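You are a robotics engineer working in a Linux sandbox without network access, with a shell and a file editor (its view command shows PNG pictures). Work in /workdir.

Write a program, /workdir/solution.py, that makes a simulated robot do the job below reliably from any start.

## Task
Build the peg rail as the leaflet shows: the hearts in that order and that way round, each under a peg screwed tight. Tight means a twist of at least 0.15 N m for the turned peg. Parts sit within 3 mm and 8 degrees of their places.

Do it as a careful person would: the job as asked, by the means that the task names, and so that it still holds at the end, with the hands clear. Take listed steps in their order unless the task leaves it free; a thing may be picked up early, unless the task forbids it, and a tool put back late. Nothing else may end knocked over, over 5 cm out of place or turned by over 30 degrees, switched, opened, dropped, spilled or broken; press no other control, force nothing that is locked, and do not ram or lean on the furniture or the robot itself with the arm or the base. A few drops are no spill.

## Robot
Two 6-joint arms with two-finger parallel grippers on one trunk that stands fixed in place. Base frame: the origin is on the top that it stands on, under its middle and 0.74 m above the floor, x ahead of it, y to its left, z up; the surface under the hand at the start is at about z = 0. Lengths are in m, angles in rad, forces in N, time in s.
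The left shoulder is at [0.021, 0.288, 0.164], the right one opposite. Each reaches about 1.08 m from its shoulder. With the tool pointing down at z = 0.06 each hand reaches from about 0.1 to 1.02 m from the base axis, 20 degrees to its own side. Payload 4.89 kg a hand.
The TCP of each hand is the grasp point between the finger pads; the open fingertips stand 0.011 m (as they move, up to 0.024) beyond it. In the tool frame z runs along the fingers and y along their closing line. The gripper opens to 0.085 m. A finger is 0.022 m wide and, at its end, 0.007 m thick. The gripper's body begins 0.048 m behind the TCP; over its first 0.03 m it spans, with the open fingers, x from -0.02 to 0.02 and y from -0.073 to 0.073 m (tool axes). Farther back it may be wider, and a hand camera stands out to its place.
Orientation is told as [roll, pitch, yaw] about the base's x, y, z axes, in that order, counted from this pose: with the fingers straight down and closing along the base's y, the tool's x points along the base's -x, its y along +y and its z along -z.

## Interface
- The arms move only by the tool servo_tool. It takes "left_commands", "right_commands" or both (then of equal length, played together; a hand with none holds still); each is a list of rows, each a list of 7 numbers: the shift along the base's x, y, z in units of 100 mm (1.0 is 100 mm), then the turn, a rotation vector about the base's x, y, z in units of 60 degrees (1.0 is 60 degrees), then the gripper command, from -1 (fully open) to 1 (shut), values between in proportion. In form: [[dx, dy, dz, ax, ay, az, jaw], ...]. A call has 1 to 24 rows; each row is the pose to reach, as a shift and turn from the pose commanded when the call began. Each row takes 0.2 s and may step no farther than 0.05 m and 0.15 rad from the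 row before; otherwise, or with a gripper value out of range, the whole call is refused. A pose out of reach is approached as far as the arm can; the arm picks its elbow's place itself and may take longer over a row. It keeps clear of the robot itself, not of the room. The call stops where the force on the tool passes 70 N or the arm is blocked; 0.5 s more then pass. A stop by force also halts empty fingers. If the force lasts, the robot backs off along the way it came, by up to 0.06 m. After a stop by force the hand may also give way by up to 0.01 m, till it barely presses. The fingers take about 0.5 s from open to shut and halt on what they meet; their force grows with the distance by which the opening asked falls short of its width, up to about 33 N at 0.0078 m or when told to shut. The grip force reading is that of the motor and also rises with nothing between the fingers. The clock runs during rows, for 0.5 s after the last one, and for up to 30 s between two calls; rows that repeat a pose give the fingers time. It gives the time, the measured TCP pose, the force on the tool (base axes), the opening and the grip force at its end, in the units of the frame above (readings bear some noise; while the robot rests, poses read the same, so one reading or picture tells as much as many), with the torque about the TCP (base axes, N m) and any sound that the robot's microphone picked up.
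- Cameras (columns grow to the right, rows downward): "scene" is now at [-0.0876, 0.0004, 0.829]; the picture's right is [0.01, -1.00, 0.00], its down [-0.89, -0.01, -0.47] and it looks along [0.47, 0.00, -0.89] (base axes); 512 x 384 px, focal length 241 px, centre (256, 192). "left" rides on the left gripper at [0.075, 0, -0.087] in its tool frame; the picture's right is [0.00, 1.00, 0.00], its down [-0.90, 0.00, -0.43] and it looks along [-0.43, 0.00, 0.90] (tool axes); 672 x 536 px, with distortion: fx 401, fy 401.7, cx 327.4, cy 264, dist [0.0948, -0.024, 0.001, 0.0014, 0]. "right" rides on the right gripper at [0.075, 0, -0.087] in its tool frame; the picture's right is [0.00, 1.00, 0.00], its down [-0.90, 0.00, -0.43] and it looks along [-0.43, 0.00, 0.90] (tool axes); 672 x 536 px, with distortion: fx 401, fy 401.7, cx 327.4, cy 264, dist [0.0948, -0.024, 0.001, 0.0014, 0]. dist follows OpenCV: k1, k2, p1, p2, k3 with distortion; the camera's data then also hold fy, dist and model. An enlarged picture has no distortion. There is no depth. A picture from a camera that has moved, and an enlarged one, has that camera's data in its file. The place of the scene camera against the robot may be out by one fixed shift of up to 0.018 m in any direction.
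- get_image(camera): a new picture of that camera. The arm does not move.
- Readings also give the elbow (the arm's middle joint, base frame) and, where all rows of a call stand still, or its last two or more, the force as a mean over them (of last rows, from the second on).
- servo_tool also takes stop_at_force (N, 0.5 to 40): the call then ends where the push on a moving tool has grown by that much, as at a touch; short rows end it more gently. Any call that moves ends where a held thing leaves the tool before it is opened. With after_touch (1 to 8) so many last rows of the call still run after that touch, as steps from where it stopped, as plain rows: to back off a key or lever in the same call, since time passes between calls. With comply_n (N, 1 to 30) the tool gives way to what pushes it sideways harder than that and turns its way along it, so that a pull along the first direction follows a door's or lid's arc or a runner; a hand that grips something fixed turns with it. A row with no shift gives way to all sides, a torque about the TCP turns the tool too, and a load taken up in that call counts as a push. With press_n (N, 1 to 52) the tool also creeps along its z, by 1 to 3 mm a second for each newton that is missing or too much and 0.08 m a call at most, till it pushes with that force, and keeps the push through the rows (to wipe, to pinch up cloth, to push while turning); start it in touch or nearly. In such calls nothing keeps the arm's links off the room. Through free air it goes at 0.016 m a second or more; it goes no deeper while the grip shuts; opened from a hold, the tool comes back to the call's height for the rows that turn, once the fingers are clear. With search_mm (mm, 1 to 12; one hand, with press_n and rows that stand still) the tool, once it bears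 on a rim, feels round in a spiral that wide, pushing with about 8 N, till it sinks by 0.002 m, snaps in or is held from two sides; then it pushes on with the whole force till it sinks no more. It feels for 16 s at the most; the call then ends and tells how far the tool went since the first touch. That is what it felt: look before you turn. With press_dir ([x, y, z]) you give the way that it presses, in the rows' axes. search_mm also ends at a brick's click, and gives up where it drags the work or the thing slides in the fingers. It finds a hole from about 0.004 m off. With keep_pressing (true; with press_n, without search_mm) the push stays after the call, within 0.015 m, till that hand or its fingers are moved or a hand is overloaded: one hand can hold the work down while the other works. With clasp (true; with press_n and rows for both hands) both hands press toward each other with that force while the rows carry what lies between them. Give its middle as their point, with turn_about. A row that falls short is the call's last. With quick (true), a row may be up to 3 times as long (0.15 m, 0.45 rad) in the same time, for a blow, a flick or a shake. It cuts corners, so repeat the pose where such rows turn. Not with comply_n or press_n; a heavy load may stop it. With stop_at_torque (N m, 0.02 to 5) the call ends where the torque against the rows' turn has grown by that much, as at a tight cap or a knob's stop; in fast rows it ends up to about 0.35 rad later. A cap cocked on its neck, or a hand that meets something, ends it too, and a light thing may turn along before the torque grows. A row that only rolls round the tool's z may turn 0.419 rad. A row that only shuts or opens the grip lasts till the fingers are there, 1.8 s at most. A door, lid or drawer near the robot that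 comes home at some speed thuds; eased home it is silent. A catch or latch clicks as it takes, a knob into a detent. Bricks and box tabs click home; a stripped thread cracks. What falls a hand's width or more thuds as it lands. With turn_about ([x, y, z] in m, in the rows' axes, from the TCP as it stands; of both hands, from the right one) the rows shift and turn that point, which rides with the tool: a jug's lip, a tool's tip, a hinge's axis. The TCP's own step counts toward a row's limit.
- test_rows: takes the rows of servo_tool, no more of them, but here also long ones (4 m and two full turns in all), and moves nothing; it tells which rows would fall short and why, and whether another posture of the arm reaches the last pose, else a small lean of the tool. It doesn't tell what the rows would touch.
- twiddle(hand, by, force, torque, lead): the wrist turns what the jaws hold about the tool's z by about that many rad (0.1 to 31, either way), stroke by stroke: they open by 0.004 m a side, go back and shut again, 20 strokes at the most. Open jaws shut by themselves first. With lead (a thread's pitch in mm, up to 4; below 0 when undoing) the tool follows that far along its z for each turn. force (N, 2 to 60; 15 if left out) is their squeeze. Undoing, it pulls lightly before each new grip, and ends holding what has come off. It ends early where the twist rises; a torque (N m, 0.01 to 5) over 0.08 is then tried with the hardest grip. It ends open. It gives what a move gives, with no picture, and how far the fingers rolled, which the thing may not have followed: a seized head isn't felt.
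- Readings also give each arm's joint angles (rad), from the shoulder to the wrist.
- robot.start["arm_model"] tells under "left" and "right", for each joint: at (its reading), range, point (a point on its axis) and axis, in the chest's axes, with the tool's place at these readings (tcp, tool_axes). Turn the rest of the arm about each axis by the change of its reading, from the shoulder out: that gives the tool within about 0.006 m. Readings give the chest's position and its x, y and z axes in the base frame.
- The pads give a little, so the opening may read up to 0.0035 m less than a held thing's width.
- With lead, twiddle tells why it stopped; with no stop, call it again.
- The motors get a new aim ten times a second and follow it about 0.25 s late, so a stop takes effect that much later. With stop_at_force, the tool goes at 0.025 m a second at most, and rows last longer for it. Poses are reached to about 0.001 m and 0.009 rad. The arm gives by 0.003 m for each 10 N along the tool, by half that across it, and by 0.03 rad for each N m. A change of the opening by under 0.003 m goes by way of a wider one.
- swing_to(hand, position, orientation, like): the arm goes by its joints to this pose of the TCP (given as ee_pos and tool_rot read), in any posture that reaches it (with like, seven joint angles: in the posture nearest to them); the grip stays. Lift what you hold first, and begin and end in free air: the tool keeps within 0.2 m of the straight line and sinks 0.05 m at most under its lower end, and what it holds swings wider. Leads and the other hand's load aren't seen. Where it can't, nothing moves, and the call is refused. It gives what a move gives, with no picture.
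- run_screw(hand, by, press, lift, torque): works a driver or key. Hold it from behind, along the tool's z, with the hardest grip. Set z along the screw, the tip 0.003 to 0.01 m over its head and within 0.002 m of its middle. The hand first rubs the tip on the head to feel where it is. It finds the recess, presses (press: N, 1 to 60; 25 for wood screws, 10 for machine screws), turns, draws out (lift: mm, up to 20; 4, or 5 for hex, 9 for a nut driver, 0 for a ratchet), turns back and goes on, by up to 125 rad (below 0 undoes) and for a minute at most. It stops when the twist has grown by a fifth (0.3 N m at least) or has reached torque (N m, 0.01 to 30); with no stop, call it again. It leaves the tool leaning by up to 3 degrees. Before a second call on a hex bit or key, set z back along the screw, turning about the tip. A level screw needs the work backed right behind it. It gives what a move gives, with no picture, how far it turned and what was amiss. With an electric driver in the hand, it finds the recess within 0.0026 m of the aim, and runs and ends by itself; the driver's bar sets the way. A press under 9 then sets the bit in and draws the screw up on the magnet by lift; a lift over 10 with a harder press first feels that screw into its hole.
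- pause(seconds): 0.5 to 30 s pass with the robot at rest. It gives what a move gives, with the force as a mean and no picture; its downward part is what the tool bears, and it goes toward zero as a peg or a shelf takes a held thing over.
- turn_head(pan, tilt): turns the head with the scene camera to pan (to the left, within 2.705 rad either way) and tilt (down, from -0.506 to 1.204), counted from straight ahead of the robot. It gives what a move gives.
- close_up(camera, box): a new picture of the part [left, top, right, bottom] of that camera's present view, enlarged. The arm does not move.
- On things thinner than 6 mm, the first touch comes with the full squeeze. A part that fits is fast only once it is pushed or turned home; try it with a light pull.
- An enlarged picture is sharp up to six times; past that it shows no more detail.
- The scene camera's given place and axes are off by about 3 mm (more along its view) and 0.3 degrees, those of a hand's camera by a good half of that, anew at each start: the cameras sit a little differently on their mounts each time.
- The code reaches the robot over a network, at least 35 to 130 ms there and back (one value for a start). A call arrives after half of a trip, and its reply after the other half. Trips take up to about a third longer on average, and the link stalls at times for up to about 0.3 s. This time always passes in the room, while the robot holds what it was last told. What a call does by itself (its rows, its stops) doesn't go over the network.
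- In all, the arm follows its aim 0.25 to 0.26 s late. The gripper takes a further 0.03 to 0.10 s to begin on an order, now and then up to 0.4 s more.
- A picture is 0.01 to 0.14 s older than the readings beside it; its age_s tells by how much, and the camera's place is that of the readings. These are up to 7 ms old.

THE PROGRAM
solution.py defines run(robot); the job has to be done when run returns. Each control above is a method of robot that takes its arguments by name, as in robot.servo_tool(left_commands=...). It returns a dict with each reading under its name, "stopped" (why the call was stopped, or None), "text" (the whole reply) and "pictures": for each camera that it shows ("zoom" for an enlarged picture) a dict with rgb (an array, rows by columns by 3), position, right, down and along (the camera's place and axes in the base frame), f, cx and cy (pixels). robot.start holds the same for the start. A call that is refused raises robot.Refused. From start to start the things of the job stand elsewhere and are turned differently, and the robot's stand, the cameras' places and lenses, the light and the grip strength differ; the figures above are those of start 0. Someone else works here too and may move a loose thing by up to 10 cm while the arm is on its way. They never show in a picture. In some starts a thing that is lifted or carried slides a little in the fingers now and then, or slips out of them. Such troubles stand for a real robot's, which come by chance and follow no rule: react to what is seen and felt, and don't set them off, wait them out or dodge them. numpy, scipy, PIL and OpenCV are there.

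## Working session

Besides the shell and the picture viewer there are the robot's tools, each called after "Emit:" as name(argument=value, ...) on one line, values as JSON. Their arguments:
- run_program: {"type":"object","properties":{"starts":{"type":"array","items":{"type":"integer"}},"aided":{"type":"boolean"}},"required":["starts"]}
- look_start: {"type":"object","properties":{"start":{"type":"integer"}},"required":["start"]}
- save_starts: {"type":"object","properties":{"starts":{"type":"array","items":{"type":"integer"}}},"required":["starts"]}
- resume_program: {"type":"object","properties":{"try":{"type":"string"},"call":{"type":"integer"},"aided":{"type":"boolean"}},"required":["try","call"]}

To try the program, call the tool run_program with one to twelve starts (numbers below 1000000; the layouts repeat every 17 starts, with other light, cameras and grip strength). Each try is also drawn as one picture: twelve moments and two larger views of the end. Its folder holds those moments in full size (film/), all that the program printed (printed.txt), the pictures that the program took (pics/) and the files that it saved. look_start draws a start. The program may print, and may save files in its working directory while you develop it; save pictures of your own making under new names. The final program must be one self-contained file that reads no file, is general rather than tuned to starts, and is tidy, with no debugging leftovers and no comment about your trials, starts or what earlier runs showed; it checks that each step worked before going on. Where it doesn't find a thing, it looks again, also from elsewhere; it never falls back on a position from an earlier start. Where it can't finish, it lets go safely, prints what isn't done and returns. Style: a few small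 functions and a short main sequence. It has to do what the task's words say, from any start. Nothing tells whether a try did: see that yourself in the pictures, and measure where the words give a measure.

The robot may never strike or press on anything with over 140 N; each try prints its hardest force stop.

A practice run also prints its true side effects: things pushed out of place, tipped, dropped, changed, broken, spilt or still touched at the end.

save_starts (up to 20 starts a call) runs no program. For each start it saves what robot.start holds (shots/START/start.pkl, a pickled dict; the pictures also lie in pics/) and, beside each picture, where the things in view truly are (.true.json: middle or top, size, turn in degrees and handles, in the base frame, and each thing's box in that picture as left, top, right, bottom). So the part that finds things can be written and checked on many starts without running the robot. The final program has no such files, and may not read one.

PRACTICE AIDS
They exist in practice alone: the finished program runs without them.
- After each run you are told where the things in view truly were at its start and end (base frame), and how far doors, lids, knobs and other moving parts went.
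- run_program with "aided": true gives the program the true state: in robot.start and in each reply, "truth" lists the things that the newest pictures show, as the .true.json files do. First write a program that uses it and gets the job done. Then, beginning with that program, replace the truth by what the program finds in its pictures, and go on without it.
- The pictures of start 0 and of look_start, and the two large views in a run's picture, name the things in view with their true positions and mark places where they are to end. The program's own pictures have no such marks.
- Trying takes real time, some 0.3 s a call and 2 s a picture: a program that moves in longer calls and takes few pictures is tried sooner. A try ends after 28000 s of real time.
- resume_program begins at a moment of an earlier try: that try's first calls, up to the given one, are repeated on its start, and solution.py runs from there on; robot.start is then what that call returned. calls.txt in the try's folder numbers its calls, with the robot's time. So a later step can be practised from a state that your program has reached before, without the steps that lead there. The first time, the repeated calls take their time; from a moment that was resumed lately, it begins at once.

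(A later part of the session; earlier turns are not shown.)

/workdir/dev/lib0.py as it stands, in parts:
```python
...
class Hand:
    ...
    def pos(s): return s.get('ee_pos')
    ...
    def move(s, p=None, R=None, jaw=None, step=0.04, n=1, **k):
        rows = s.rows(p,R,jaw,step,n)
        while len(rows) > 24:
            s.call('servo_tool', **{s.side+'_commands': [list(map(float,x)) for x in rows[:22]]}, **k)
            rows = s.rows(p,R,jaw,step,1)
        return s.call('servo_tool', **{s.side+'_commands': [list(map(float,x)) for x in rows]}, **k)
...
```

View /workdir/m.png

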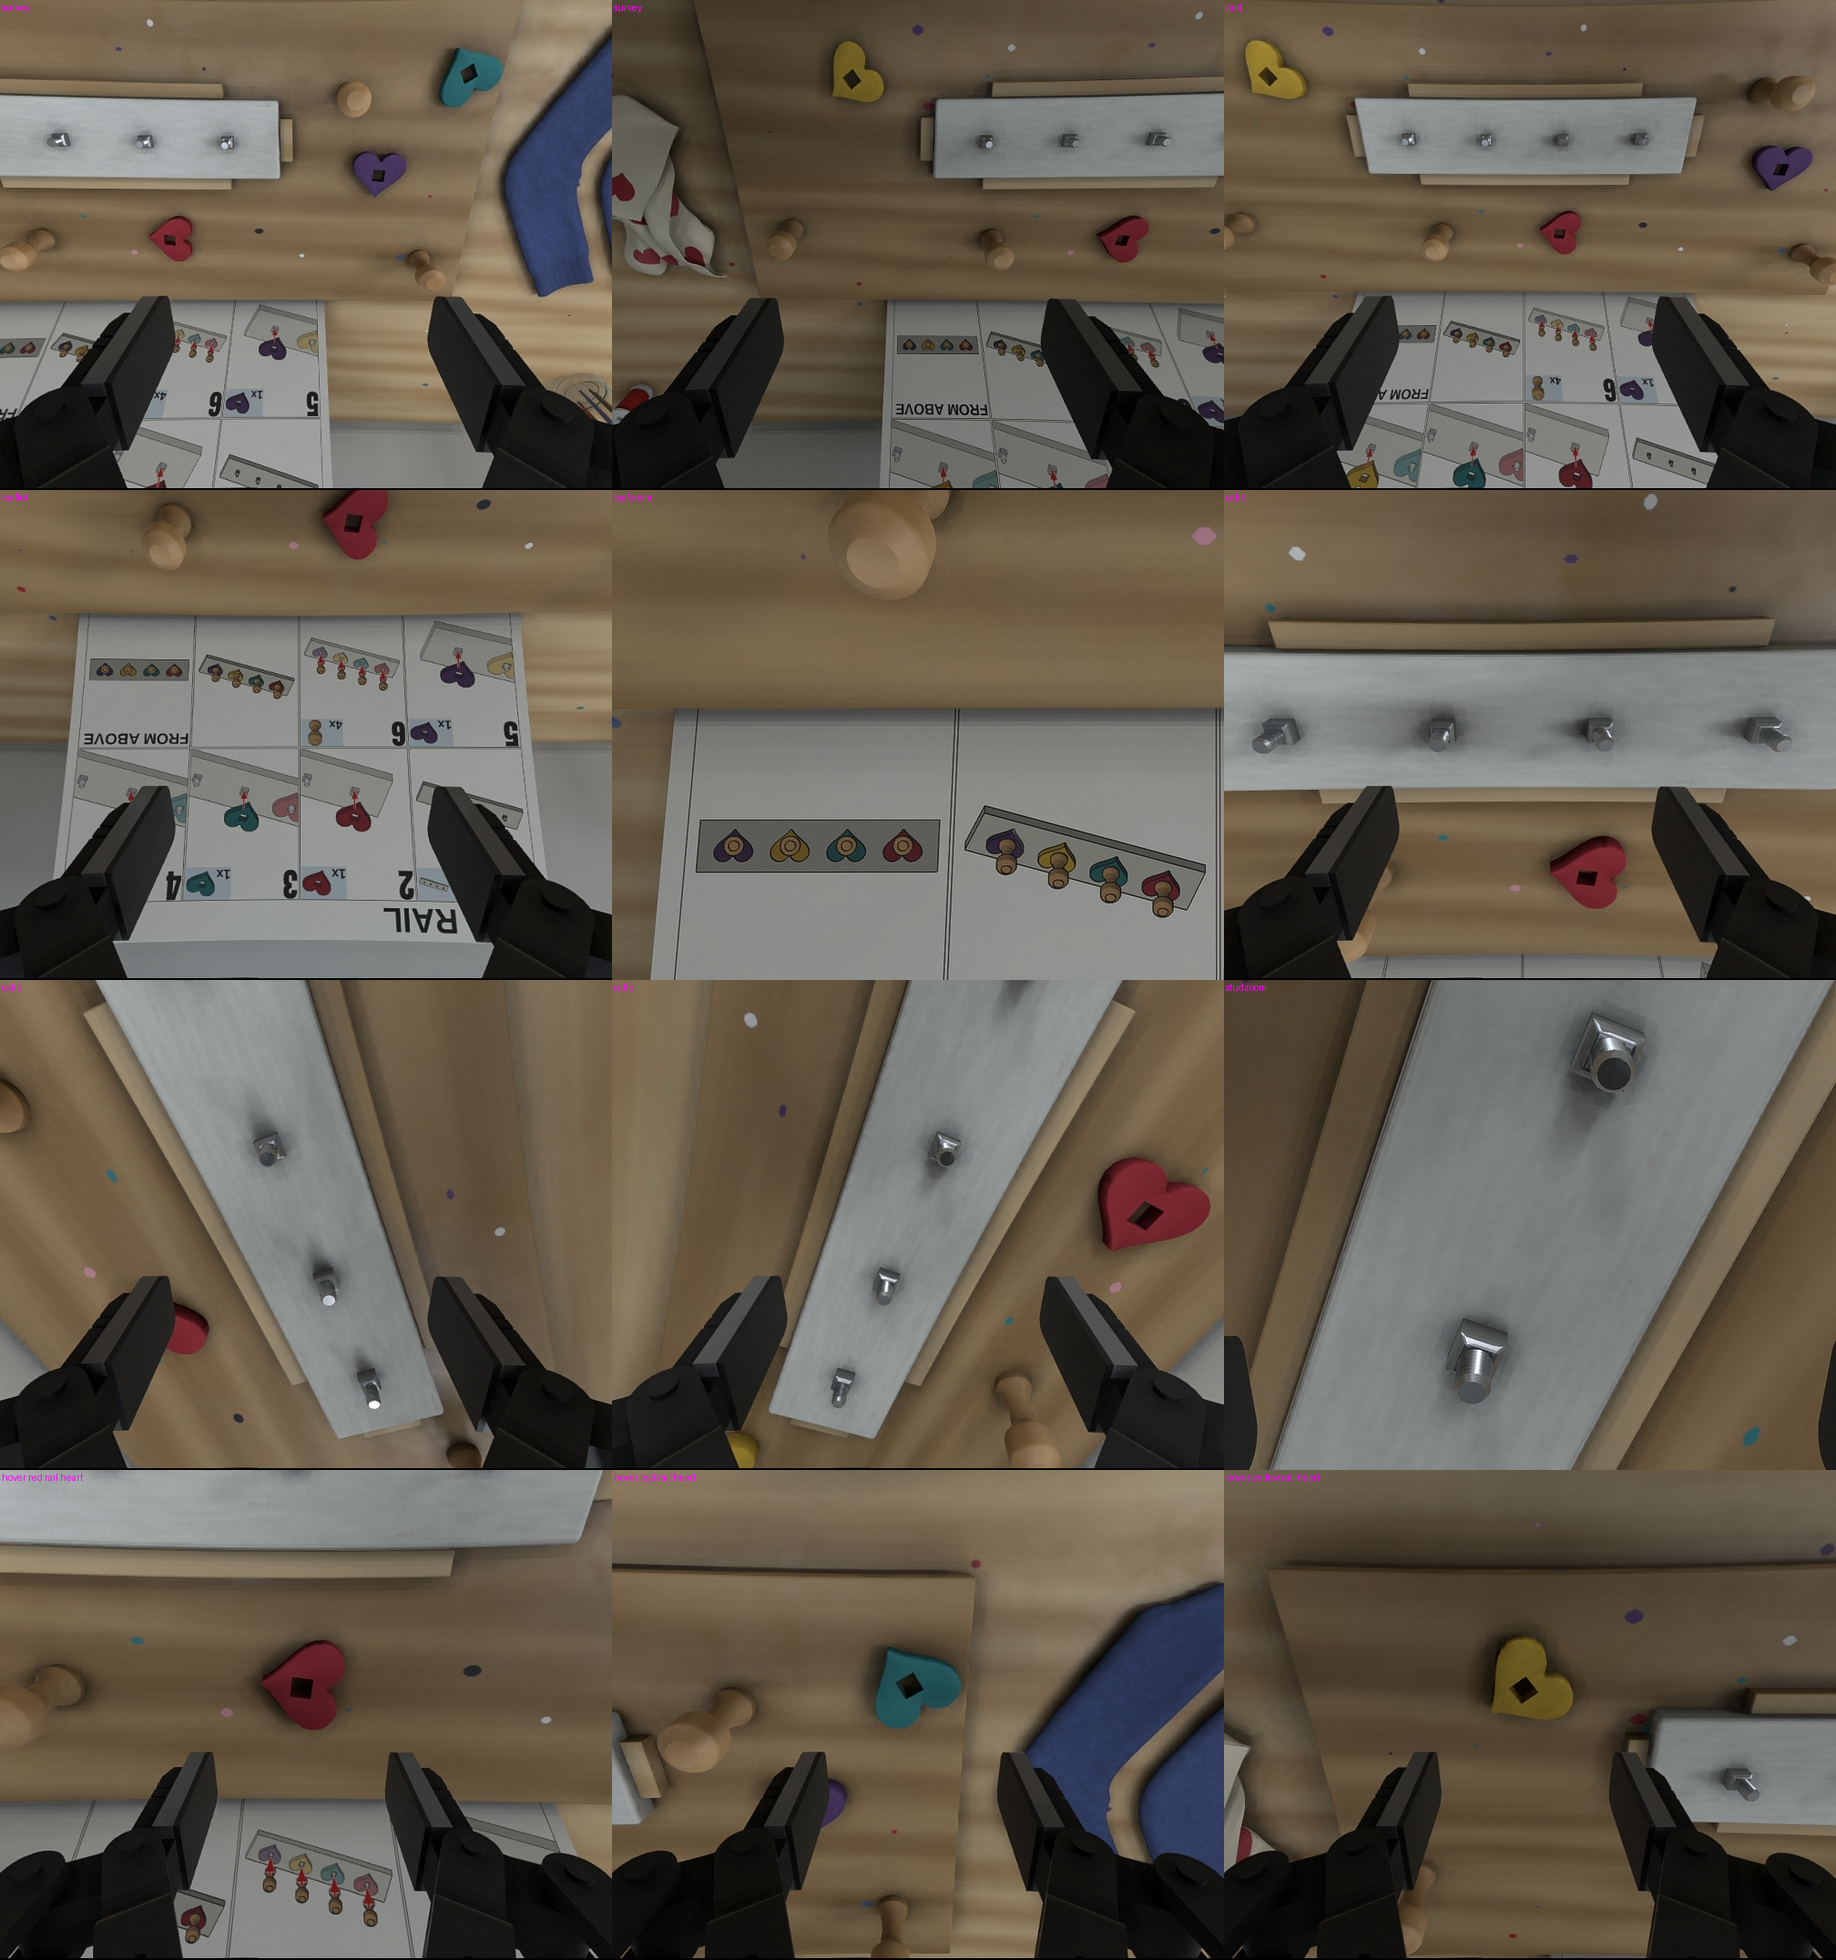

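Emit:
run_program(starts=[2,3,4,6,7,8,10,11,12,14,16], aided=true)

```text
start 2: the program ran to its end; ended at 87 s after 84 calls; force stops 0; side effects: none; picture: runs/009_start2/film.png
truly, at the start (base frame, m): red rail heart middle [0.439, 0.105, 0.026], turned 43.0 degrees; teal rail heart middle [0.254, 0.307, 0.026], turned 177.0 degrees; yellow rail heart middle [0.469, -0.237, 0.026], turned 46.0 degrees; purple rail heart middle [0.478, 0.364, 0.026], turned -10.0 degrees; turned peg middle [0.228, 0.185, 0.048], turned -127.0 degrees; turned peg middle [0.415, 0.022, 0.048], turned 119.0 degrees; turned peg middle [0.262, -0.267, 0.048], turned 138.0 degrees; turned peg middle [0.423, -0.127, 0.048], turned -9.0 degrees; peg rail leaflet middle [0.597, 0.035, 0.133], turned -90.0 degrees; rail jig board middle [0.35, 0.035, 0.016], turned -90.0 degrees; white rail middle [0.31, 0.035, 0.038], turned -90.0 degrees; tea towel middle [0.357, -0.45, 0.021], its own corners [[0.47, -0.361, 0.014], [0.467, -0.447, 0.01], [0.261, -0.543, 0.001], [0.388, -0.409, 0.046]], 21% lying open; thread spool middle [0.66, -0.515, 0.022], turned 90.0 degrees
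truly, at the end (base frame, m): red rail heart middle [0.439, 0.105, 0.026], turned 43.0 degrees; teal rail heart middle [0.254, 0.307, 0.026], turned 177.0 degrees; yellow rail heart middle [0.469, -0.237, 0.026], turned 46.0 degrees; purple rail heart middle [0.478, 0.364, 0.026], turned -10.0 degrees; turned peg middle [0.228, 0.185, 0.048], turned -127.0 degrees; turned peg middle [0.415, 0.022, 0.048], turned 119.0 degrees; turned peg middle [0.262, -0.267, 0.048], turned 138.0 degrees; turned peg middle [0.423, -0.127, 0.048], turned -9.0 degrees; white rail middle [0.31, 0.035, 0.038], turned -90.0 degrees; rail jig board middle [0.35, 0.035, 0.016], turned -90.0 degrees; art brush middle [0.633, 0.584, 0.126], turned -152.0 degrees; art brush middle [0.643, 0.576, 0.125], turned -155.0 degrees; art brush middle [0.632, 0.602, 0.126], turned 159.0 degrees; peg rail leaflet middle [0.597, 0.035, 0.133], turned -90.0 degrees; blue sock middle [0.349, 0.495, 0.004], its own corners (two of the hem, then the upper outer ends) [[0.208, 0.532, 0.005], [0.341, 0.429, 0.005], [0.501, 0.502, 0.006], [0.474, 0.552, 0.007]], the middle of its top edge [0.321, 0.5, 0.001], 100% lying open; tea towel middle [0.357, -0.45, 0.021], its own corners [[0.47, -0.361, 0.014], [0.467, -0.447, 0.01], [0.261, -0.543, 0.001], [0.388, -0.409, 0.046]], 21% lying open
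8 parts
left (0.439, 0.105, 0.026) err [0.1 0.1 1.6] None
left (0.478, 0.364, 0.026) err [ 2.3 -0.2 -0.3] None
left (0.415, 0.022, 0.048) err [-3.1 -1.1 -1.1] None
left (0.262, -0.267, 0.048) err [1.1 0.7 1.4] None
right (0.254, 0.307, 0.026) err [  5.1 -22.3  -0.8] None
right (0.469, -0.237, 0.026) err [-0.8 -2.3  3.4] None
right (0.228, 0.185, 0.048) err [ 0.3  4.6 -1.9] None
right (0.423, -0.127, 0.048) err [-2.  -3.7  1.8] None

start 3: the program ran to its end; ended at 89 s after 84 calls; force stops 0; side effects: none; picture: runs/009_start3/film.png
truly, at the start (base frame, m): red rail heart middle [0.438, -0.075, 0.026], turned -151.0 degrees; teal rail heart middle [0.403, 0.055, 0.026], turned 137.0 degrees; yellow rail heart middle [0.229, -0.306, 0.026], turned 78.0 degrees; purple rail heart middle [0.251, 0.212, 0.026], turned 172.0 degrees; turned peg middle [0.451, 0.276, 0.048], turned -98.0 degrees; turned peg middle [0.381, 0.224, 0.048], turned 114.0 degrees; turned peg middle [0.298, -0.31, 0.048], turned 17.0 degrees; peg rail leaflet middle [0.597, -0.065, 0.133], turned -90.0 degrees; thread spool middle [0.66, -0.615, 0.022], turned 90.0 degrees; tea towel middle [0.357, -0.55, 0.021], its own corners [[0.471, -0.461, 0.014], [0.468, -0.547, 0.01], [0.261, -0.643, 0.001], [0.388, -0.509, 0.046]], 21% lying open; rail jig board middle [0.35, -0.065, 0.016], turned -90.0 degrees; white rail middle [0.31, -0.065, 0.038], turned -90.0 degrees
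truly, at the end (base frame, m): red rail heart middle [0.438, -0.075, 0.026], turned -151.0 degrees; teal rail heart middle [0.403, 0.055, 0.026], turned 137.0 degrees; yellow rail heart middle [0.229, -0.306, 0.026], turned 78.0 degrees; purple rail heart middle [0.251, 0.212, 0.026], turned 172.0 degrees; turned peg middle [0.451, 0.276, 0.048], turned -98.0 degrees; turned peg middle [0.381, 0.224, 0.048], turned 114.0 degrees; turned peg middle [0.298, -0.31, 0.048], turned 17.0 degrees; turned peg middle [0.23, -0.367, 0.048], turned -20.0 degrees; white rail middle [0.31, -0.065, 0.038], turned -90.0 degrees; art brush middle [0.632, 0.484, 0.126], turned -152.0 degrees; rail jig board middle [0.35, -0.065, 0.016], turned -90.0 degrees; art brush middle [0.643, 0.477, 0.125], turned -155.0 degrees; art brush middle [0.632, 0.502, 0.126], turned 159.0 degrees; peg rail leaflet middle [0.597, -0.065, 0.133], turned -90.0 degrees; blue sock middle [0.349, 0.395, 0.004], its own corners (two of the hem, then the upper outer ends) [[0.208, 0.433, 0.005], [0.341, 0.33, 0.005], [0.501, 0.402, 0.006], [0.474, 0.452, 0.007]], the middle of its top edge [0.321, 0.4, 0.001], 100% lying open; tea towel middle [0.357, -0.55, 0.021], its own corners [[0.471, -0.461, 0.014], [0.468, -0.547, 0.01], [0.261, -0.643, 0.001], [0.388, -0.509, 0.046]], 21% lying open
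8 parts
left (0.403, 0.055, 0.026) err [-0.4 -0.2  1.5] None
left (0.229, -0.306, 0.026) err [33.8 71.1 -1.2] None
left (0.451, 0.276, 0.048) err [ 1.3  1.3 -0.2] None
left (0.381, 0.224, 0.048) err [-0.6 -0.6  0.7] None
left (0.23, -0.367, 0.048) err [ 33.4 129.4   0.2] None
right (0.438, -0.075, 0.026) err [ 0.2 -0.1 -0.7] None
right (0.251, 0.212, 0.026) err [ 0.  -1.7 -0.4] None
right (0.298, -0.31, 0.048) err [-0.8  1.9  0.9] None

start 4: the program ran to its end; ended at 94 s after 84 calls; force stops 0; side effects: none; picture: runs/009_start4/film.png
truly, at the start (base frame, m): red rail heart middle [0.291, -0.296, 0.026], turned -84.0 degrees; teal rail heart middle [0.396, -0.028, 0.026], turned -11.0 degrees; yellow rail heart middle [0.396, -0.126, 0.026], turned 12.0 degrees; purple rail heart middle [0.394, 0.079, 0.026], turned 124.0 degrees; turned peg middle [0.237, 0.232, 0.048], turned -53.0 degrees; turned peg middle [0.451, 0.264, 0.048], turned 12.0 degrees; turned peg middle [0.479, -0.283, 0.048], turned -152.0 degrees; turned peg middle [0.221, -0.26, 0.048], turned -153.0 degrees; peg rail leaflet middle [0.597, 0.035, 0.133], turned -90.0 degrees; rail jig board middle [0.35, 0.035, 0.016], turned -90.0 degrees; white rail middle [0.31, 0.035, 0.038], turned -90.0 degrees; tea towel middle [0.357, -0.45, 0.021], its own corners [[0.471, -0.361, 0.014], [0.468, -0.447, 0.01], [0.261, -0.543, 0.001], [0.388, -0.409, 0.046]], 21% lying open; thread spool middle [0.66, -0.515, 0.022], turned 90.0 degrees
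truly, at the end (base frame, m): red rail heart middle [0.291, -0.296, 0.026], turned -84.0 degrees; teal rail heart middle [0.396, -0.028, 0.026], turned -11.0 degrees; yellow rail heart middle [0.396, -0.126, 0.026], turned 12.0 degrees; purple rail heart middle [0.394, 0.079, 0.026], turned 124.0 degrees; turned peg middle [0.237, 0.232, 0.048], turned -53.0 degrees; turned peg middle [0.451, 0.264, 0.048], turned 12.0 degrees; turned peg middle [0.479, -0.283, 0.048], turned -152.0 degrees; turned peg middle [0.221, -0.26, 0.048], turned -153.0 degrees; white rail middle [0.31, 0.035, 0.038], turned -90.0 degrees; art brush middle [0.632, 0.584, 0.126], turned -152.0 degrees; rail jig board middle [0.35, 0.035, 0.016], turned -90.0 degrees; art brush middle [0.643, 0.577, 0.125], turned -155.0 degrees; art brush middle [0.632, 0.602, 0.126], turned 159.0 degrees; peg rail leaflet middle [0.597, 0.035, 0.133], turned -90.0 degrees; blue sock middle [0.349, 0.495, 0.004], its own corners (two of the hem, then the upper outer ends) [[0.208, 0.533, 0.005], [0.341, 0.43, 0.005], [0.501, 0.502, 0.006], [0.474, 0.552, 0.007]], the middle of its top edge [0.32, 0.5, 0.001], 100% lying open; tea towel middle [0.357, -0.45, 0.021], its own corners [[0.471, -0.361, 0.014], [0.468, -0.447, 0.01], [0.261, -0.543, 0.001], [0.388, -0.409, 0.046]], 21% lying open
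8 parts
left (0.394, 0.079, 0.026) err [-0.2  0.9 -0.8] None
left (0.451, 0.264, 0.048) err [ 0.1 -0.5  0.5] None
left (0.221, -0.26, 0.048) err [ 9.5 28.6 -1.4] None
right (0.291, -0.296, 0.026) err [-1.7  1.1 -1.3] None
right (0.396, -0.028, 0.026) err [ 0.4 -0.4  0.9] None
right (0.396, -0.126, 0.026) err [-0.6 -3.2 -1.1] None
right (0.237, 0.232, 0.048) err [  7.8 -12.6   1.3] None
right (0.479, -0.283, 0.048) err [-2.5 -1.4 -1.9] None

start 6: the program ran to its end; ended at 87 s after 84 calls; force stops 0; side effects: none; picture: runs/009_start6/film.png
truly, at the start (base frame, m): red rail heart middle [0.324, -0.251, 0.026], turned -152.0 degrees; teal rail heart middle [0.424, 0.191, 0.026], turned -154.0 degrees; yellow rail heart middle [0.422, -0.301, 0.026], turned 68.0 degrees; purple rail heart middle [0.408, 0.088, 0.026], turned 124.0 degrees; turned peg middle [0.236, 0.31, 0.048], turned 146.0 degrees; turned peg middle [0.461, 0.002, 0.048], turned 69.0 degrees; turned peg middle [0.392, -0.089, 0.048], turned 177.0 degrees; turned peg middle [0.238, -0.095, 0.048], turned 23.0 degrees; peg rail leaflet middle [0.597, 0.035, 0.133], turned -90.0 degrees; thread spool middle [0.66, -0.515, 0.022], turned 90.0 degrees; tea towel middle [0.357, -0.45, 0.021], its own corners [[0.471, -0.361, 0.014], [0.468, -0.447, 0.01], [0.261, -0.543, 0.001], [0.388, -0.409, 0.046]], 21% lying open; rail jig board middle [0.35, 0.035, 0.016], turned -90.0 degrees; white rail middle [0.31, 0.035, 0.038], turned -90.0 degrees
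truly, at the end (base frame, m): red rail heart middle [0.324, -0.251, 0.026], turned -152.0 degrees; teal rail heart middle [0.424, 0.191, 0.026], turned -154.0 degrees; yellow rail heart middle [0.422, -0.301, 0.026], turned 68.0 degrees; purple rail heart middle [0.408, 0.088, 0.026], turned 124.0 degrees; turned peg middle [0.236, 0.31, 0.048], turned 146.0 degrees; turned peg middle [0.461, 0.002, 0.048], turned 69.0 degrees; turned peg middle [0.392, -0.089, 0.048], turned 177.0 degrees; turned peg middle [0.238, -0.095, 0.048], turned 23.0 degrees; white rail middle [0.31, 0.035, 0.038], turned -90.0 degrees; rail jig board middle [0.35, 0.035, 0.016], turned -90.0 degrees; peg rail leaflet middle [0.597, 0.035, 0.133], turned -90.0 degrees; blue sock middle [0.349, 0.495, 0.004], its own corners (two of the hem, then the upper outer ends) [[0.208, 0.533, 0.005], [0.341, 0.43, 0.005], [0.501, 0.502, 0.006], [0.474, 0.552, 0.007]], the middle of its top edge [0.32, 0.5, 0.001], 100% lying open; tea towel middle [0.357, -0.45, 0.021], its own corners [[0.471, -0.361, 0.014], [0.468, -0.447, 0.01], [0.261, -0.543, 0.001], [0.388, -0.409, 0.046]], 21% lying open; tall glass middle [0.652, 0.594, 0.075], turned 110.0 degrees; blue sock middle [0.349, 0.59, 0.004], its own corners (two of the hem, then the upper outer ends) [[0.208, 0.628, 0.005], [0.341, 0.525, 0.005], [0.501, 0.597, 0.006], [0.474, 0.647, 0.007]], the middle of its top edge [0.32, 0.595, 0.001], 100% lying open
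8 parts
left (0.424, 0.191, 0.026) err [-0.1 -0.3  0.2] None
left (0.408, 0.088, 0.026) err [-0.1  0.3 -0.4] None
left (0.461, 0.002, 0.048) err [-0.3 -0.2  0.3] None
left (0.238, -0.095, 0.048) err [ 0.5  1.3 -0.1] None
right (0.324, -0.251, 0.026) err [0.5 0.9 0.2] None
right (0.422, -0.301, 0.026) err [-0.4 -0.9  0.3] None
right (0.236, 0.31, 0.048) err [ 19.8 -64.8   0.4] None
right (0.392, -0.089, 0.048) err [-0.2 -0.3 -0.4] None

start 7: the program ran to its end; ended at 84 s after 84 calls; force stops 0; side effects: none; picture: runs/009_start7/film.png
truly, at the start (base frame, m): red rail heart middle [0.253, -0.172, 0.026], turned 73.0 degrees; teal rail heart middle [0.401, 0.038, 0.026], turned 124.0 degrees; yellow rail heart middle [0.403, 0.196, 0.026], turned 90.0 degrees; purple rail heart middle [0.333, 0.41, 0.026], turned -138.0 degrees; turned peg middle [0.389, 0.3, 0.048], turned 174.0 degrees; turned peg middle [0.375, -0.21, 0.048], turned 42.0 degrees; turned peg middle [0.338, -0.071, 0.048], turned 94.0 degrees; peg rail leaflet middle [0.597, 0.135, 0.133], turned -90.0 degrees; art brush middle [0.643, 0.676, 0.125], turned -155.0 degrees; art brush middle [0.633, 0.684, 0.126], turned -152.0 degrees; art brush middle [0.632, 0.702, 0.126], turned 159.0 degrees; tea towel middle [0.357, -0.35, 0.021], its own corners [[0.47, -0.261, 0.014], [0.467, -0.347, 0.01], [0.261, -0.443, 0.001], [0.388, -0.309, 0.046]], 21% lying open; thread spool middle [0.66, -0.415, 0.022], turned 90.0 degrees; blue sock middle [0.349, 0.595, 0.004], its own corners (two of the hem, then the upper outer ends) [[0.208, 0.632, 0.005], [0.341, 0.529, 0.005], [0.501, 0.602, 0.006], [0.474, 0.652, 0.007]], the middle of its top edge [0.321, 0.6, 0.001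], 100% lying open; tall glass middle [0.652, 0.694, 0.075], turned 110.0 degrees
truly, at the end (base frame, m): red rail heart middle [0.253, -0.172, 0.026], turned 73.0 degrees; teal rail heart middle [0.401, 0.038, 0.026], turned 124.0 degrees; yellow rail heart middle [0.403, 0.196, 0.026], turned 90.0 degrees; purple rail heart middle [0.333, 0.41, 0.026], turned -138.0 degrees; turned peg middle [0.389, 0.3, 0.048], turned 174.0 degrees; turned peg middle [0.235, 0.453, 0.048], turned -98.0 degrees; turned peg middle [0.375, -0.21, 0.048], turned 42.0 degrees; turned peg middle [0.338, -0.071, 0.048], turned 94.0 degrees; white rail middle [0.31, 0.135, 0.038], turned -90.0 degrees; art brush middle [0.633, 0.684, 0.126], turned -152.0 degrees; art brush middle [0.643, 0.676, 0.125], turned -155.0 degrees; rail jig board middle [0.35, 0.135, 0.016], turned -90.0 degrees; art brush middle [0.632, 0.702, 0.126], turned 159.0 degrees; peg rail leaflet middle [0.597, 0.135, 0.133], turned -90.0 degrees; blue sock middle [0.349, 0.595, 0.004], its own corners (two of the hem, then the upper outer ends) [[0.208, 0.632, 0.005], [0.341, 0.529, 0.005], [0.501, 0.602, 0.006], [0.474, 0.652, 0.007]], the middle of its top edge [0.321, 0.6, 0.001], 100% lying open; tea towel middle [0.357, -0.35, 0.021], its own corners [[0.47, -0.261, 0.014], [0.467, -0.347, 0.01], [0.261, -0.443, 0.001], [0.388, -0.309, 0.046]], 21% lying open
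8 parts
left (0.253, -0.172, 0.026) err [-2.2  0.8  0.7] None
left (0.401, 0.038, 0.026) err [ 0.3 -0.9 -1.2] None
left (0.403, 0.196, 0.026) err [ 2.9  2.1 -0.4] None
left (0.333, 0.41, 0.026) err [-3.3 -4.5  1.7] None
left (0.389, 0.3, 0.048) err [-0.1  1.1 -1.7] None
left (0.235, 0.453, 0.048) err [ 18.  -13.7   1.6] None
right (0.375, -0.21, 0.048) err [0.4 0.8 0.7] None
right (0.338, -0.071, 0.048) err [-0.3 -0.5 -1.5] None

start 8: the program ran to its end; ended at 86 s after 84 calls; force stops 0; side effects: none; picture: runs/009_start8/film.png
truly, at the start (base frame, m): red rail heart middle [0.393, -0.229, 0.026], turned 25.0 degrees; teal rail heart middle [0.416, 0.11, 0.026], turned -162.0 degrees; yellow rail heart middle [0.225, -0.143, 0.026], turned 175.0 degrees; purple rail heart middle [0.446, 0.376, 0.026], turned 176.0 degrees; turned peg middle [0.365, 0.248, 0.048], turned 120.0 degrees; turned peg middle [0.43, 0.211, 0.048], turned -79.0 degrees; turned peg middle [0.392, -0.056, 0.048], turned -60.0 degrees; turned peg middle [0.217, -0.063, 0.048], turned 80.0 degrees; thread spool middle [0.66, -0.515, 0.022], turned 90.0 degrees; peg rail leaflet middle [0.597, 0.035, 0.133], turned -90.0 degrees; tea towel middle [0.357, -0.45, 0.021], its own corners [[0.471, -0.361, 0.014], [0.468, -0.447, 0.01], [0.261, -0.543, 0.001], [0.388, -0.409, 0.046]], 21% lying open; rail jig board middle [0.35, 0.035, 0.016], turned -90.0 degrees; white rail middle [0.31, 0.035, 0.038], turned -90.0 degrees
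truly, at the end (base frame, m): red rail heart middle [0.393, -0.229, 0.026], turned 25.0 degrees; teal rail heart middle [0.416, 0.11, 0.026], turned -162.0 degrees; yellow rail heart middle [0.225, -0.143, 0.026], turned 175.0 degrees; purple rail heart middle [0.446, 0.376, 0.026], turned 176.0 degrees; turned peg middle [0.365, 0.248, 0.048], turned 120.0 degrees; turned peg middle [0.43, 0.211, 0.048], turned -79.0 degrees; turned peg middle [0.392, -0.056, 0.048], turned -60.0 degrees; turned peg middle [0.217, -0.063, 0.048], turned 80.0 degrees; white rail middle [0.31, 0.035, 0.038], turned -90.0 degrees; rail jig board middle [0.35, 0.035, 0.016], turned -90.0 degrees; peg rail leaflet middle [0.597, 0.035, 0.133], turned -90.0 degrees; blue sock middle [0.349, 0.495, 0.004], its own corners (two of the hem, then the upper outer ends) [[0.208, 0.533, 0.005], [0.341, 0.43, 0.005], [0.501, 0.502, 0.006], [0.474, 0.552, 0.007]], the middle of its top edge [0.32, 0.5, 0.001], 100% lying open; tea towel middle [0.357, -0.45, 0.021], its own corners [[0.471, -0.361, 0.014], [0.468, -0.447, 0.01], [0.261, -0.543, 0.001], [0.388, -0.409, 0.046]], 21% lying open; tall glass middle [0.652, 0.594, 0.075], turned 110.0 degrees; blue sock middle [0.349, 0.59, 0.004], its own corners (two of the hem, then the upper outer ends) [[0.208, 0.628, 0.005], [0.341, 0.525, 0.005], [0.501, 0.597, 0.006], [0.474, 0.647, 0.007]], the middle of its top edge [0.32, 0.595, 0.001], 100% lying open
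8 parts
left (0.416, 0.11, 0.026) err [ 0.2  0.1 -0.9] None
left (0.225, -0.143, 0.026) err [-1.1  0.3  0.7] None
left (0.446, 0.376, 0.026) err [1.6 0.1 1. ] None
left (0.365, 0.248, 0.048) err [-0.1  0.8 -2. ] None
left (0.43, 0.211, 0.048) err [-0.3  1.2  0.6] None
left (0.217, -0.063, 0.048) err [-0.4 -2.3  1.6] None
right (0.393, -0.229, 0.026) err [-1.3 -0.3 -0.8] None
right (0.392, -0.056, 0.048) err [ 1.6  0.3 -1.4] None

start 10: the program ran to its end; ended at 92 s after 84 calls; force stops 0; side effects: none; picture: runs/009_start10/film.png
truly, at the start (base frame, m): red rail heart middle [0.419, -0.161, 0.026], turned -49.0 degrees; teal rail heart middle [0.45, 0.037, 0.026], turned -6.0 degrees; purple rail heart middle [0.342, 0.158, 0.026], turned 58.0 degrees; turned peg middle [0.354, 0.241, 0.048], turned -49.0 degrees; turned peg middle [0.236, 0.141, 0.048], turned 140.0 degrees; turned peg middle [0.443, -0.088, 0.048], turned 163.0 degrees; turned peg middle [0.362, -0.382, 0.048], turned -134.0 degrees; peg rail leaflet middle [0.597, -0.065, 0.133], turned -90.0 degrees; thread spool middle [0.66, -0.615, 0.022], turned 90.0 degrees; tea towel middle [0.357, -0.55, 0.021], its own corners [[0.47, -0.461, 0.014], [0.467, -0.547, 0.01], [0.261, -0.643, 0.001], [0.388, -0.509, 0.046]], 21% lying open; rail jig board middle [0.35, -0.065, 0.016], turned -90.0 degrees; white rail middle [0.31, -0.065, 0.038], turned -90.0 degrees
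truly, at the end (base frame, m): red rail heart middle [0.419, -0.161, 0.026], turned -49.0 degrees; teal rail heart middle [0.45, 0.037, 0.026], turned -6.0 degrees; yellow rail heart middle [0.226, -0.385, 0.026], turned -106.0 degrees; purple rail heart middle [0.342, 0.158, 0.026], turned 58.0 degrees; turned peg middle [0.354, 0.241, 0.048], turned -49.0 degrees; turned peg middle [0.236, 0.141, 0.048], turned 140.0 degrees; turned peg middle [0.443, -0.088, 0.048], turned 163.0 degrees; turned peg middle [0.362, -0.382, 0.048], turned -134.0 degrees; white rail middle [0.31, -0.065, 0.038], turned -90.0 degrees; art brush middle [0.633, 0.484, 0.126], turned -152.0 degrees; rail jig board middle [0.35, -0.065, 0.016], turned -90.0 degrees; art brush middle [0.643, 0.476, 0.125], turned -155.0 degrees; art brush middle [0.632, 0.502, 0.126], turned 159.0 degrees; art brush middle [0.639, 0.511, 0.126], turned 128.0 degrees; peg rail leaflet middle [0.597, -0.065, 0.133], turned -90.0 degrees; blue sock middle [0.349, 0.395, 0.004], its own corners (two of the hem, then the upper outer ends) [[0.208, 0.432, 0.005], [0.341, 0.329, 0.005], [0.501, 0.402, 0.006], [0.474, 0.452, 0.007]], the middle of its top edge [0.321, 0.4, 0.001], 100% lying open
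8 parts
left (0.45, 0.037, 0.026) err [-0.4  0.2  0.5] None
left (0.342, 0.158, 0.026) err [-0.1 -0.2  0. ] None
left (0.354, 0.241, 0.048) err [-0.1  0.  -0.4] None
left (0.226, -0.385, 0.026) err [ 31.8 156.8   0.5] None
right (0.419, -0.161, 0.026) err [0.9 0.1 0.4] None
right (0.236, 0.141, 0.048) err [-1.3 -0.1  0.1] None
right (0.443, -0.088, 0.048) err [-0.3 -1.1 -0.3] None
right (0.362, -0.382, 0.048) err [0.9 2.6 0. ] None

start 11: the program ran to its end; ended at 87 s after 84 calls; force stops 0; side effects: none; picture: runs/009_start11/film.png
truly, at the start (base frame, m): red rail heart middle [0.223, 0.103, 0.026], turned 60.0 degrees; teal rail heart middle [0.346, 0.389, 0.026], turned 1.0 degrees; yellow rail heart middle [0.419, 0.1, 0.026], turned -172.0 degrees; purple rail heart middle [0.266, 0.383, 0.026], turned -52.0 degrees; turned peg middle [0.415, 0.194, 0.048], turned -107.0 degrees; turned peg middle [0.229, 0.178, 0.048], turned -52.0 degrees; turned peg middle [0.438, -0.199, 0.048], turned -148.0 degrees; turned peg middle [0.317, -0.078, 0.048], turned 31.0 degrees; art brush middle [0.643, 0.676, 0.125], turned -155.0 degrees; peg rail leaflet middle [0.597, 0.135, 0.133], turned -90.0 degrees; tea towel middle [0.357, -0.35, 0.021], its own corners [[0.47, -0.261, 0.014], [0.467, -0.347, 0.01], [0.261, -0.443, 0.001], [0.388, -0.309, 0.046]], 21% lying open; thread spool middle [0.66, -0.415, 0.022], turned 90.0 degrees; tall glass middle [0.652, 0.694, 0.075], turned 110.0 degrees
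truly, at the end (base frame, m): red rail heart middle [0.223, 0.103, 0.026], turned 60.0 degrees; teal rail heart middle [0.346, 0.389, 0.026], turned 1.0 degrees; yellow rail heart middle [0.419, 0.1, 0.026], turned -172.0 degrees; purple rail heart middle [0.266, 0.383, 0.026], turned -52.0 degrees; turned peg middle [0.415, 0.194, 0.048], turned -107.0 degrees; turned peg middle [0.229, 0.178, 0.048], turned -52.0 degrees; turned peg middle [0.438, -0.199, 0.048], turned -148.0 degrees; turned peg middle [0.317, -0.078, 0.048], turned 31.0 degrees; white rail middle [0.31, 0.135, 0.038], turned -90.0 degrees; art brush middle [0.633, 0.684, 0.126], turned -152.0 degrees; art brush middle [0.643, 0.676, 0.125], turned -155.0 degrees; rail jig board middle [0.35, 0.135, 0.016], turned -90.0 degrees; art brush middle [0.632, 0.702, 0.126], turned 159.0 degrees; peg rail leaflet middle [0.597, 0.135, 0.133], turned -90.0 degrees; tall glass middle [0.652, 0.694, 0.075], turned 110.0 degrees; tea towel middle [0.357, -0.35, 0.021], its own corners [[0.47, -0.261, 0.014], [0.467, -0.347, 0.01], [0.261, -0.443, 0.001], [0.388, -0.309, 0.046]], 21% lying open
8 parts
left (0.346, 0.389, 0.026) err [-0.1 -0.9 -0.6] None
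left (0.419, 0.1, 0.026) err [-0.6  1.  -0.1] None
left (0.266, 0.383, 0.026) err [ 0.8 -0.4  0.6] None
left (0.415, 0.194, 0.048) err [ 0.2 -0.1 -1.1] None
left (0.317, -0.078, 0.048) err [-0.3  0.1  1.1] None
right (0.223, 0.103, 0.026) err [-0.4  0.8  0.3] None
right (0.229, 0.178, 0.048) err [-1.2 -0.3 -1.1] None
right (0.438, -0.199, 0.048) err [0.5 1.  0.6] None

start 12: the program ran to its end; ended at 86 s after 84 calls; force stops 0; side effects: none; picture: runs/009_start12/film.png
truly, at the start (base frame, m): red rail heart middle [0.228, 0.084, 0.026], turned -1.0 degrees; teal rail heart middle [0.315, 0.283, 0.026], turned 177.0 degrees; yellow rail heart middle [0.233, -0.028, 0.026], turned 3.0 degrees; purple rail heart middle [0.416, 0.073, 0.026], turned -164.0 degrees; turned peg middle [0.432, 0.163, 0.048], turned 91.0 degrees; turned peg middle [0.244, 0.229, 0.048], turned -114.0 degrees; turned peg middle [0.351, -0.158, 0.048], turned 146.0 degrees; turned peg middle [0.24, -0.089, 0.048], turned 156.0 degrees; peg rail leaflet middle [0.597, 0.035, 0.133], turned -90.0 degrees; art brush middle [0.643, 0.576, 0.125], turned -155.0 degrees; art brush middle [0.633, 0.584, 0.126], turned -152.0 degrees; art brush middle [0.632, 0.602, 0.126], turned 159.0 degrees; rail jig board middle [0.35, 0.035, 0.016], turned -90.0 degrees; white rail middle [0.31, 0.035, 0.038], turned -90.0 degrees; tall glass middle [0.652, 0.594, 0.075], turned 110.0 degrees
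truly, at the end (base frame, m): red rail heart middle [0.228, 0.084, 0.026], turned -1.0 degrees; teal rail heart middle [0.315, 0.283, 0.026], turned 177.0 degrees; yellow rail heart middle [0.233, -0.028, 0.026], turned 3.0 degrees; purple rail heart middle [0.416, 0.073, 0.026], turned -164.0 degrees; turned peg middle [0.432, 0.163, 0.048], turned 91.0 degrees; turned peg middle [0.244, 0.229, 0.048], turned -114.0 degrees; turned peg middle [0.351, -0.158, 0.048], turned 146.0 degrees; turned peg middle [0.24, -0.089, 0.048], turned 156.0 degrees; white rail middle [0.31, 0.035, 0.038], turned -90.0 degrees; art brush middle [0.633, 0.584, 0.126], turned -152.0 degrees; rail jig board middle [0.35, 0.035, 0.016], turned -90.0 degrees; art brush middle [0.643, 0.576, 0.125], turned -155.0 degrees; art brush middle [0.632, 0.602, 0.126], turned 159.0 degrees; peg rail leaflet middle [0.597, 0.035, 0.133], turned -90.0 degrees; blue sock middle [0.349, 0.495, 0.004], its own corners (two of the hem, then the upper outer ends) [[0.208, 0.532, 0.005], [0.341, 0.429, 0.005], [0.501, 0.502, 0.006], [0.474, 0.552, 0.007]], the middle of its top edge [0.321, 0.5, 0.001], 100% lying open; tea towel middle [0.357, -0.45, 0.021], its own corners [[0.47, -0.361, 0.014], [0.467, -0.447, 0.01], [0.261, -0.543, 0.001], [0.388, -0.409, 0.046]], 21% lying open
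8 parts
left (0.315, 0.283, 0.026) err [-0.2  1.1  0.7] None
left (0.233, -0.028, 0.026) err [-1.3 -1.4 -1.1] None
left (0.416, 0.073, 0.026) err [ 0.1 -0.6 -0.7] None
left (0.432, 0.163, 0.048) err [3.1 0.3 1.1] None
left (0.24, -0.089, 0.048) err [-2.5 -1.3 -1.3] None
right (0.228, 0.084, 0.026) err [ 0.1 -0.3 -0.1] None
right (0.244, 0.229, 0.048) err [ -2.6 -13.9   0.1] None
right (0.351, -0.158, 0.048) err [ 0.4  0.3 -0.8] None

start 14: the program ran to its end; ended at 84 s after 84 calls; force stops 0; side effects: none; picture: runs/009_start14/film.png
truly, at the start (base frame, m): red rail heart middle [0.221, -0.273, 0.026], turned -177.0 degrees; teal rail heart middle [0.382, 0.038, 0.026], turned 86.0 degrees; yellow rail heart middle [0.412, -0.085, 0.026], turned 35.0 degrees; purple rail heart middle [0.227, -0.009, 0.026], turned 64.0 degrees; turned peg middle [0.276, 0.272, 0.048], turned -165.0 degrees; turned peg middle [0.376, 0.115, 0.048], turned -86.0 degrees; turned peg middle [0.438, -0.19, 0.048], turned -115.0 degrees; turned peg middle [0.237, -0.193, 0.048], turned 138.0 degrees; thread spool middle [0.66, -0.615, 0.022], turned 90.0 degrees; peg rail leaflet middle [0.597, -0.065, 0.133], turned -90.0 degrees; tea towel middle [0.357, -0.55, 0.021], its own corners [[0.47, -0.461, 0.014], [0.467, -0.547, 0.01], [0.261, -0.643, 0.001], [0.388, -0.509, 0.046]], 21% lying open; rail jig board middle [0.35, -0.065, 0.016], turned -90.0 degrees; white rail middle [0.31, -0.065, 0.038], turned -90.0 degrees
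truly, at the end (base frame, m): red rail heart middle [0.221, -0.273, 0.026], turned -177.0 degrees; teal rail heart middle [0.382, 0.038, 0.026], turned 86.0 degrees; yellow rail heart middle [0.412, -0.085, 0.026], turned 35.0 degrees; purple rail heart middle [0.227, -0.009, 0.026], turned 64.0 degrees; turned peg middle [0.276, 0.272, 0.048], turned -165.0 degrees; turned peg middle [0.376, 0.115, 0.048], turned -86.0 degrees; turned peg middle [0.438, -0.19, 0.048], turned -115.0 degrees; turned peg middle [0.237, -0.193, 0.048], turned 138.0 degrees; white rail middle [0.31, -0.065, 0.038], turned -90.0 degrees; rail jig board middle [0.35, -0.065, 0.016], turned -90.0 degrees; art brush middle [0.633, 0.484, 0.126], turned -152.0 degrees; art brush middle [0.643, 0.476, 0.125], turned -155.0 degrees; art brush middle [0.632, 0.502, 0.126], turned 159.0 degrees; peg rail leaflet middle [0.597, -0.065, 0.133], turned -90.0 degrees; blue sock middle [0.349, 0.395, 0.004], its own corners (two of the hem, then the upper outer ends) [[0.208, 0.432, 0.005], [0.341, 0.329, 0.005], [0.501, 0.402, 0.006], [0.474, 0.452, 0.007]], the middle of its top edge [0.321, 0.4, 0.001], 100% lying open; tea towel middle [0.357, -0.55, 0.021], its own corners [[0.47, -0.461, 0.014], [0.467, -0.547, 0.01], [0.261, -0.643, 0.001], [0.388, -0.509, 0.046]], 21% lying open
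8 parts
left (0.221, -0.273, 0.026) err [25.4 60.1  2.7] None
left (0.382, 0.038, 0.026) err [ 0.  -1.4 -0.2] None
left (0.227, -0.009, 0.026) err [0.4 0.3 1.4] None
left (0.376, 0.115, 0.048) err [-0.3  0.3 -1.9] None
left (0.237, -0.193, 0.048) err [-0.3 -0.3  2.1] None
right (0.412, -0.085, 0.026) err [ 0.1  0.9 -0.1] None
right (0.276, 0.272, 0.048) err [-0.8 -0.7 -0.1] None
right (0.438, -0.19, 0.048) err [ 0.7  0.4 -0.7] None

start 16: the program ran to its end; ended at 85 s after 84 calls; force stops 0; side effects: none; picture: runs/009_start16/film.png
truly, at the start (base frame, m): red rail heart middle [0.423, -0.285, 0.026], turned -134.0 degrees; teal rail heart middle [0.252, 0.354, 0.026], turned 174.0 degrees; yellow rail heart middle [0.4, -0.127, 0.026], turned 26.0 degrees; purple rail heart middle [0.438, 0.122, 0.026], turned -33.0 degrees; turned peg middle [0.43, 0.252, 0.048], turned -166.0 degrees; turned peg middle [0.33, 0.313, 0.048], turned 138.0 degrees; turned peg middle [0.236, -0.284, 0.048], turned -177.0 degrees; turned peg middle [0.224, -0.157, 0.048], turned 2.0 degrees; peg rail leaflet middle [0.597, 0.035, 0.133], turned -90.0 degrees; tea towel middle [0.357, -0.45, 0.021], its own corners [[0.471, -0.361, 0.014], [0.468, -0.447, 0.01], [0.261, -0.543, 0.001], [0.388, -0.409, 0.046]], 21% lying open; rail jig board middle [0.35, 0.035, 0.016], turned -90.0 degrees; white rail middle [0.31, 0.035, 0.038], turned -90.0 degrees; thread spool middle [0.66, -0.515, 0.022], turned 90.0 degrees
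truly, at the end (base frame, m): red rail heart middle [0.423, -0.285, 0.026], turned -134.0 degrees; teal rail heart middle [0.252, 0.354, 0.026], turned 174.0 degrees; yellow rail heart middle [0.4, -0.127, 0.026], turned 26.0 degrees; purple rail heart middle [0.438, 0.122, 0.026], turned -33.0 degrees; turned peg middle [0.43, 0.252, 0.048], turned -166.0 degrees; turned peg middle [0.33, 0.313, 0.048], turned 138.0 degrees; turned peg middle [0.236, -0.284, 0.048], turned -177.0 degrees; turned peg middle [0.224, -0.157, 0.048], turned 2.0 degrees; white rail middle [0.31, 0.035, 0.038], turned -90.0 degrees; art brush middle [0.632, 0.584, 0.126], turned -152.0 degrees; rail jig board middle [0.35, 0.035, 0.016], turned -90.0 degrees; art brush middle [0.632, 0.602, 0.126], turned 159.0 degrees; peg rail leaflet middle [0.597, 0.035, 0.133], turned -90.0 degrees; blue sock middle [0.349, 0.495, 0.004], its own corners (two of the hem, then the upper outer ends) [[0.208, 0.533, 0.005], [0.341, 0.43, 0.005], [0.501, 0.502, 0.006], [0.474, 0.552, 0.007]], the middle of its top edge [0.32, 0.5, 0.001], 100% lying open; tea towel middle [0.357, -0.45, 0.021], its own corners [[0.471, -0.361, 0.014], [0.468, -0.447, 0.01], [0.261, -0.543, 0.001], [0.388, -0.409, 0.046]], 21% lying open; tall glass middle [0.652, 0.594, 0.075], turned 110.0 degrees
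8 parts
left (0.252, 0.354, 0.026) err [ 0.7 -0.7  0.2] None
left (0.438, 0.122, 0.026) err [-3.1 -0.7 -0.4] None
left (0.43, 0.252, 0.048) err [ 3.5  1.7 -1.1] None
left (0.33, 0.313, 0.048) err [-1.1 -1.1  1.7] None
left (0.236, -0.284, 0.048) err [ 0.1 16.3 -1. ] None
left (0.224, -0.157, 0.048) err [  12.2 -110.7   -1. ] None
right (0.423, -0.285, 0.026) err [-0.3 -1.4  0.4] None
right (0.4, -0.127, 0.026) err [ 1.3  0.4 -1.3] None
```

```bash
cd /workdir; cat dev/lib0.py > solution.py; cat >> solution.py <<'E'
np.set_printoptions(precision=4,suppress=True)
def run(robot):
    st = {'r': robot.start}
    L = Hand(robot,'left',st); Rr = Hand(robot,'right',st)
    I=np.eye(3)
    for H in (L,Rr): H.move([H.pos[0],H.pos[1],0.37],I)
    L.move([0.48,0.3,0.38],I); Rr.move([0.35,-0.3,0.2],I); Rr.move([0.35,-0.3,0.2],I)
    out=open('reach.txt','w')
    H=Rr
    first=0
    for xy in [(0.226,-0.385),(0.215,-0.40),(0.229,-0.306),(0.221,-0.273),(0.22,-0.2)]:
        for z in (0.043,0.077,0.12,0.17):
            line=''
            for yaw in np.radians(np.arange(-150,211,30)):
                d=(np.array([*xy,z])-H.pos)*10
                rows=[[0,0,0,0,0,yaw/2/(np.pi/3),0],[0,0,0,0,0,yaw/(np.pi/3),0],[d[0],d[1],d[2],0,0,yaw/(np.pi/3),0]]
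                r=robot.test_rows(right_commands=[list(map(float,x)) for x in rows])
                print(xy,z,round(np.degrees(yaw)),{k:v for k,v in r.items() if k not in('truth','pictures')},file=out)
    out.close()
E
```

```text
(no output)
```

Emit:
run_program(starts=[10])

```text
start 10: the program ran to its end; ended at 45 s after 265 calls; force stops 0; side effects: none; picture: runs/010_start10/film.png
truly, at the start (base frame, m): red rail heart middle [0.419, -0.161, 0.026], turned -49.0 degrees; teal rail heart middle [0.45, 0.037, 0.026], turned -6.0 degrees; purple rail heart middle [0.342, 0.158, 0.026], turned 58.0 degrees; turned peg middle [0.354, 0.241, 0.048], turned -49.0 degrees; turned peg middle [0.236, 0.141, 0.048], turned 140.0 degrees; turned peg middle [0.443, -0.088, 0.048], turned 163.0 degrees; turned peg middle [0.362, -0.382, 0.048], turned -134.0 degrees; peg rail leaflet middle [0.597, -0.065, 0.133], turned -90.0 degrees; thread spool middle [0.66, -0.615, 0.022], turned 90.0 degrees; tea towel middle [0.357, -0.55, 0.021], its own corners [[0.47, -0.461, 0.014], [0.467, -0.547, 0.01], [0.261, -0.643, 0.001], [0.388, -0.509, 0.046]], 21% lying open; rail jig board middle [0.35, -0.065, 0.016], turned -90.0 degrees; white rail middle [0.31, -0.065, 0.038], turned -90.0 degrees
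truly, at the end (base frame, m): red rail heart middle [0.419, -0.161, 0.026], turned -49.0 degrees; teal rail heart middle [0.45, 0.037, 0.026], turned -6.0 degrees; yellow rail heart middle [0.226, -0.385, 0.026], turned -106.0 degrees; purple rail heart middle [0.342, 0.158, 0.026], turned 58.0 degrees; turned peg middle [0.354, 0.241, 0.048], turned -49.0 degrees; turned peg middle [0.236, 0.141, 0.048], turned 140.0 degrees; turned peg middle [0.443, -0.088, 0.048], turned 163.0 degrees; turned peg middle [0.362, -0.382, 0.048], turned -134.0 degrees; white rail middle [0.31, -0.065, 0.038], turned -90.0 degrees; rail jig board middle [0.35, -0.065, 0.016], turned -90.0 degrees; tea towel middle [0.357, -0.55, 0.021], its own corners [[0.47, -0.461, 0.014], [0.467, -0.547, 0.01], [0.261, -0.643, 0.001], [0.388, -0.509, 0.046]], 21% lying open; art brush middle [0.633, 0.484, 0.126], turned -152.0 degrees; art brush middle [0.643, 0.476, 0.125], turned -155.0 degrees; art brush middle [0.632, 0.502, 0.126], turned 159.0 degrees; peg rail leaflet middle [0.597, -0.065, 0.133], turned -90.0 degrees; art brush middle [0.639, 0.511, 0.126], turned 128.0 degrees
```

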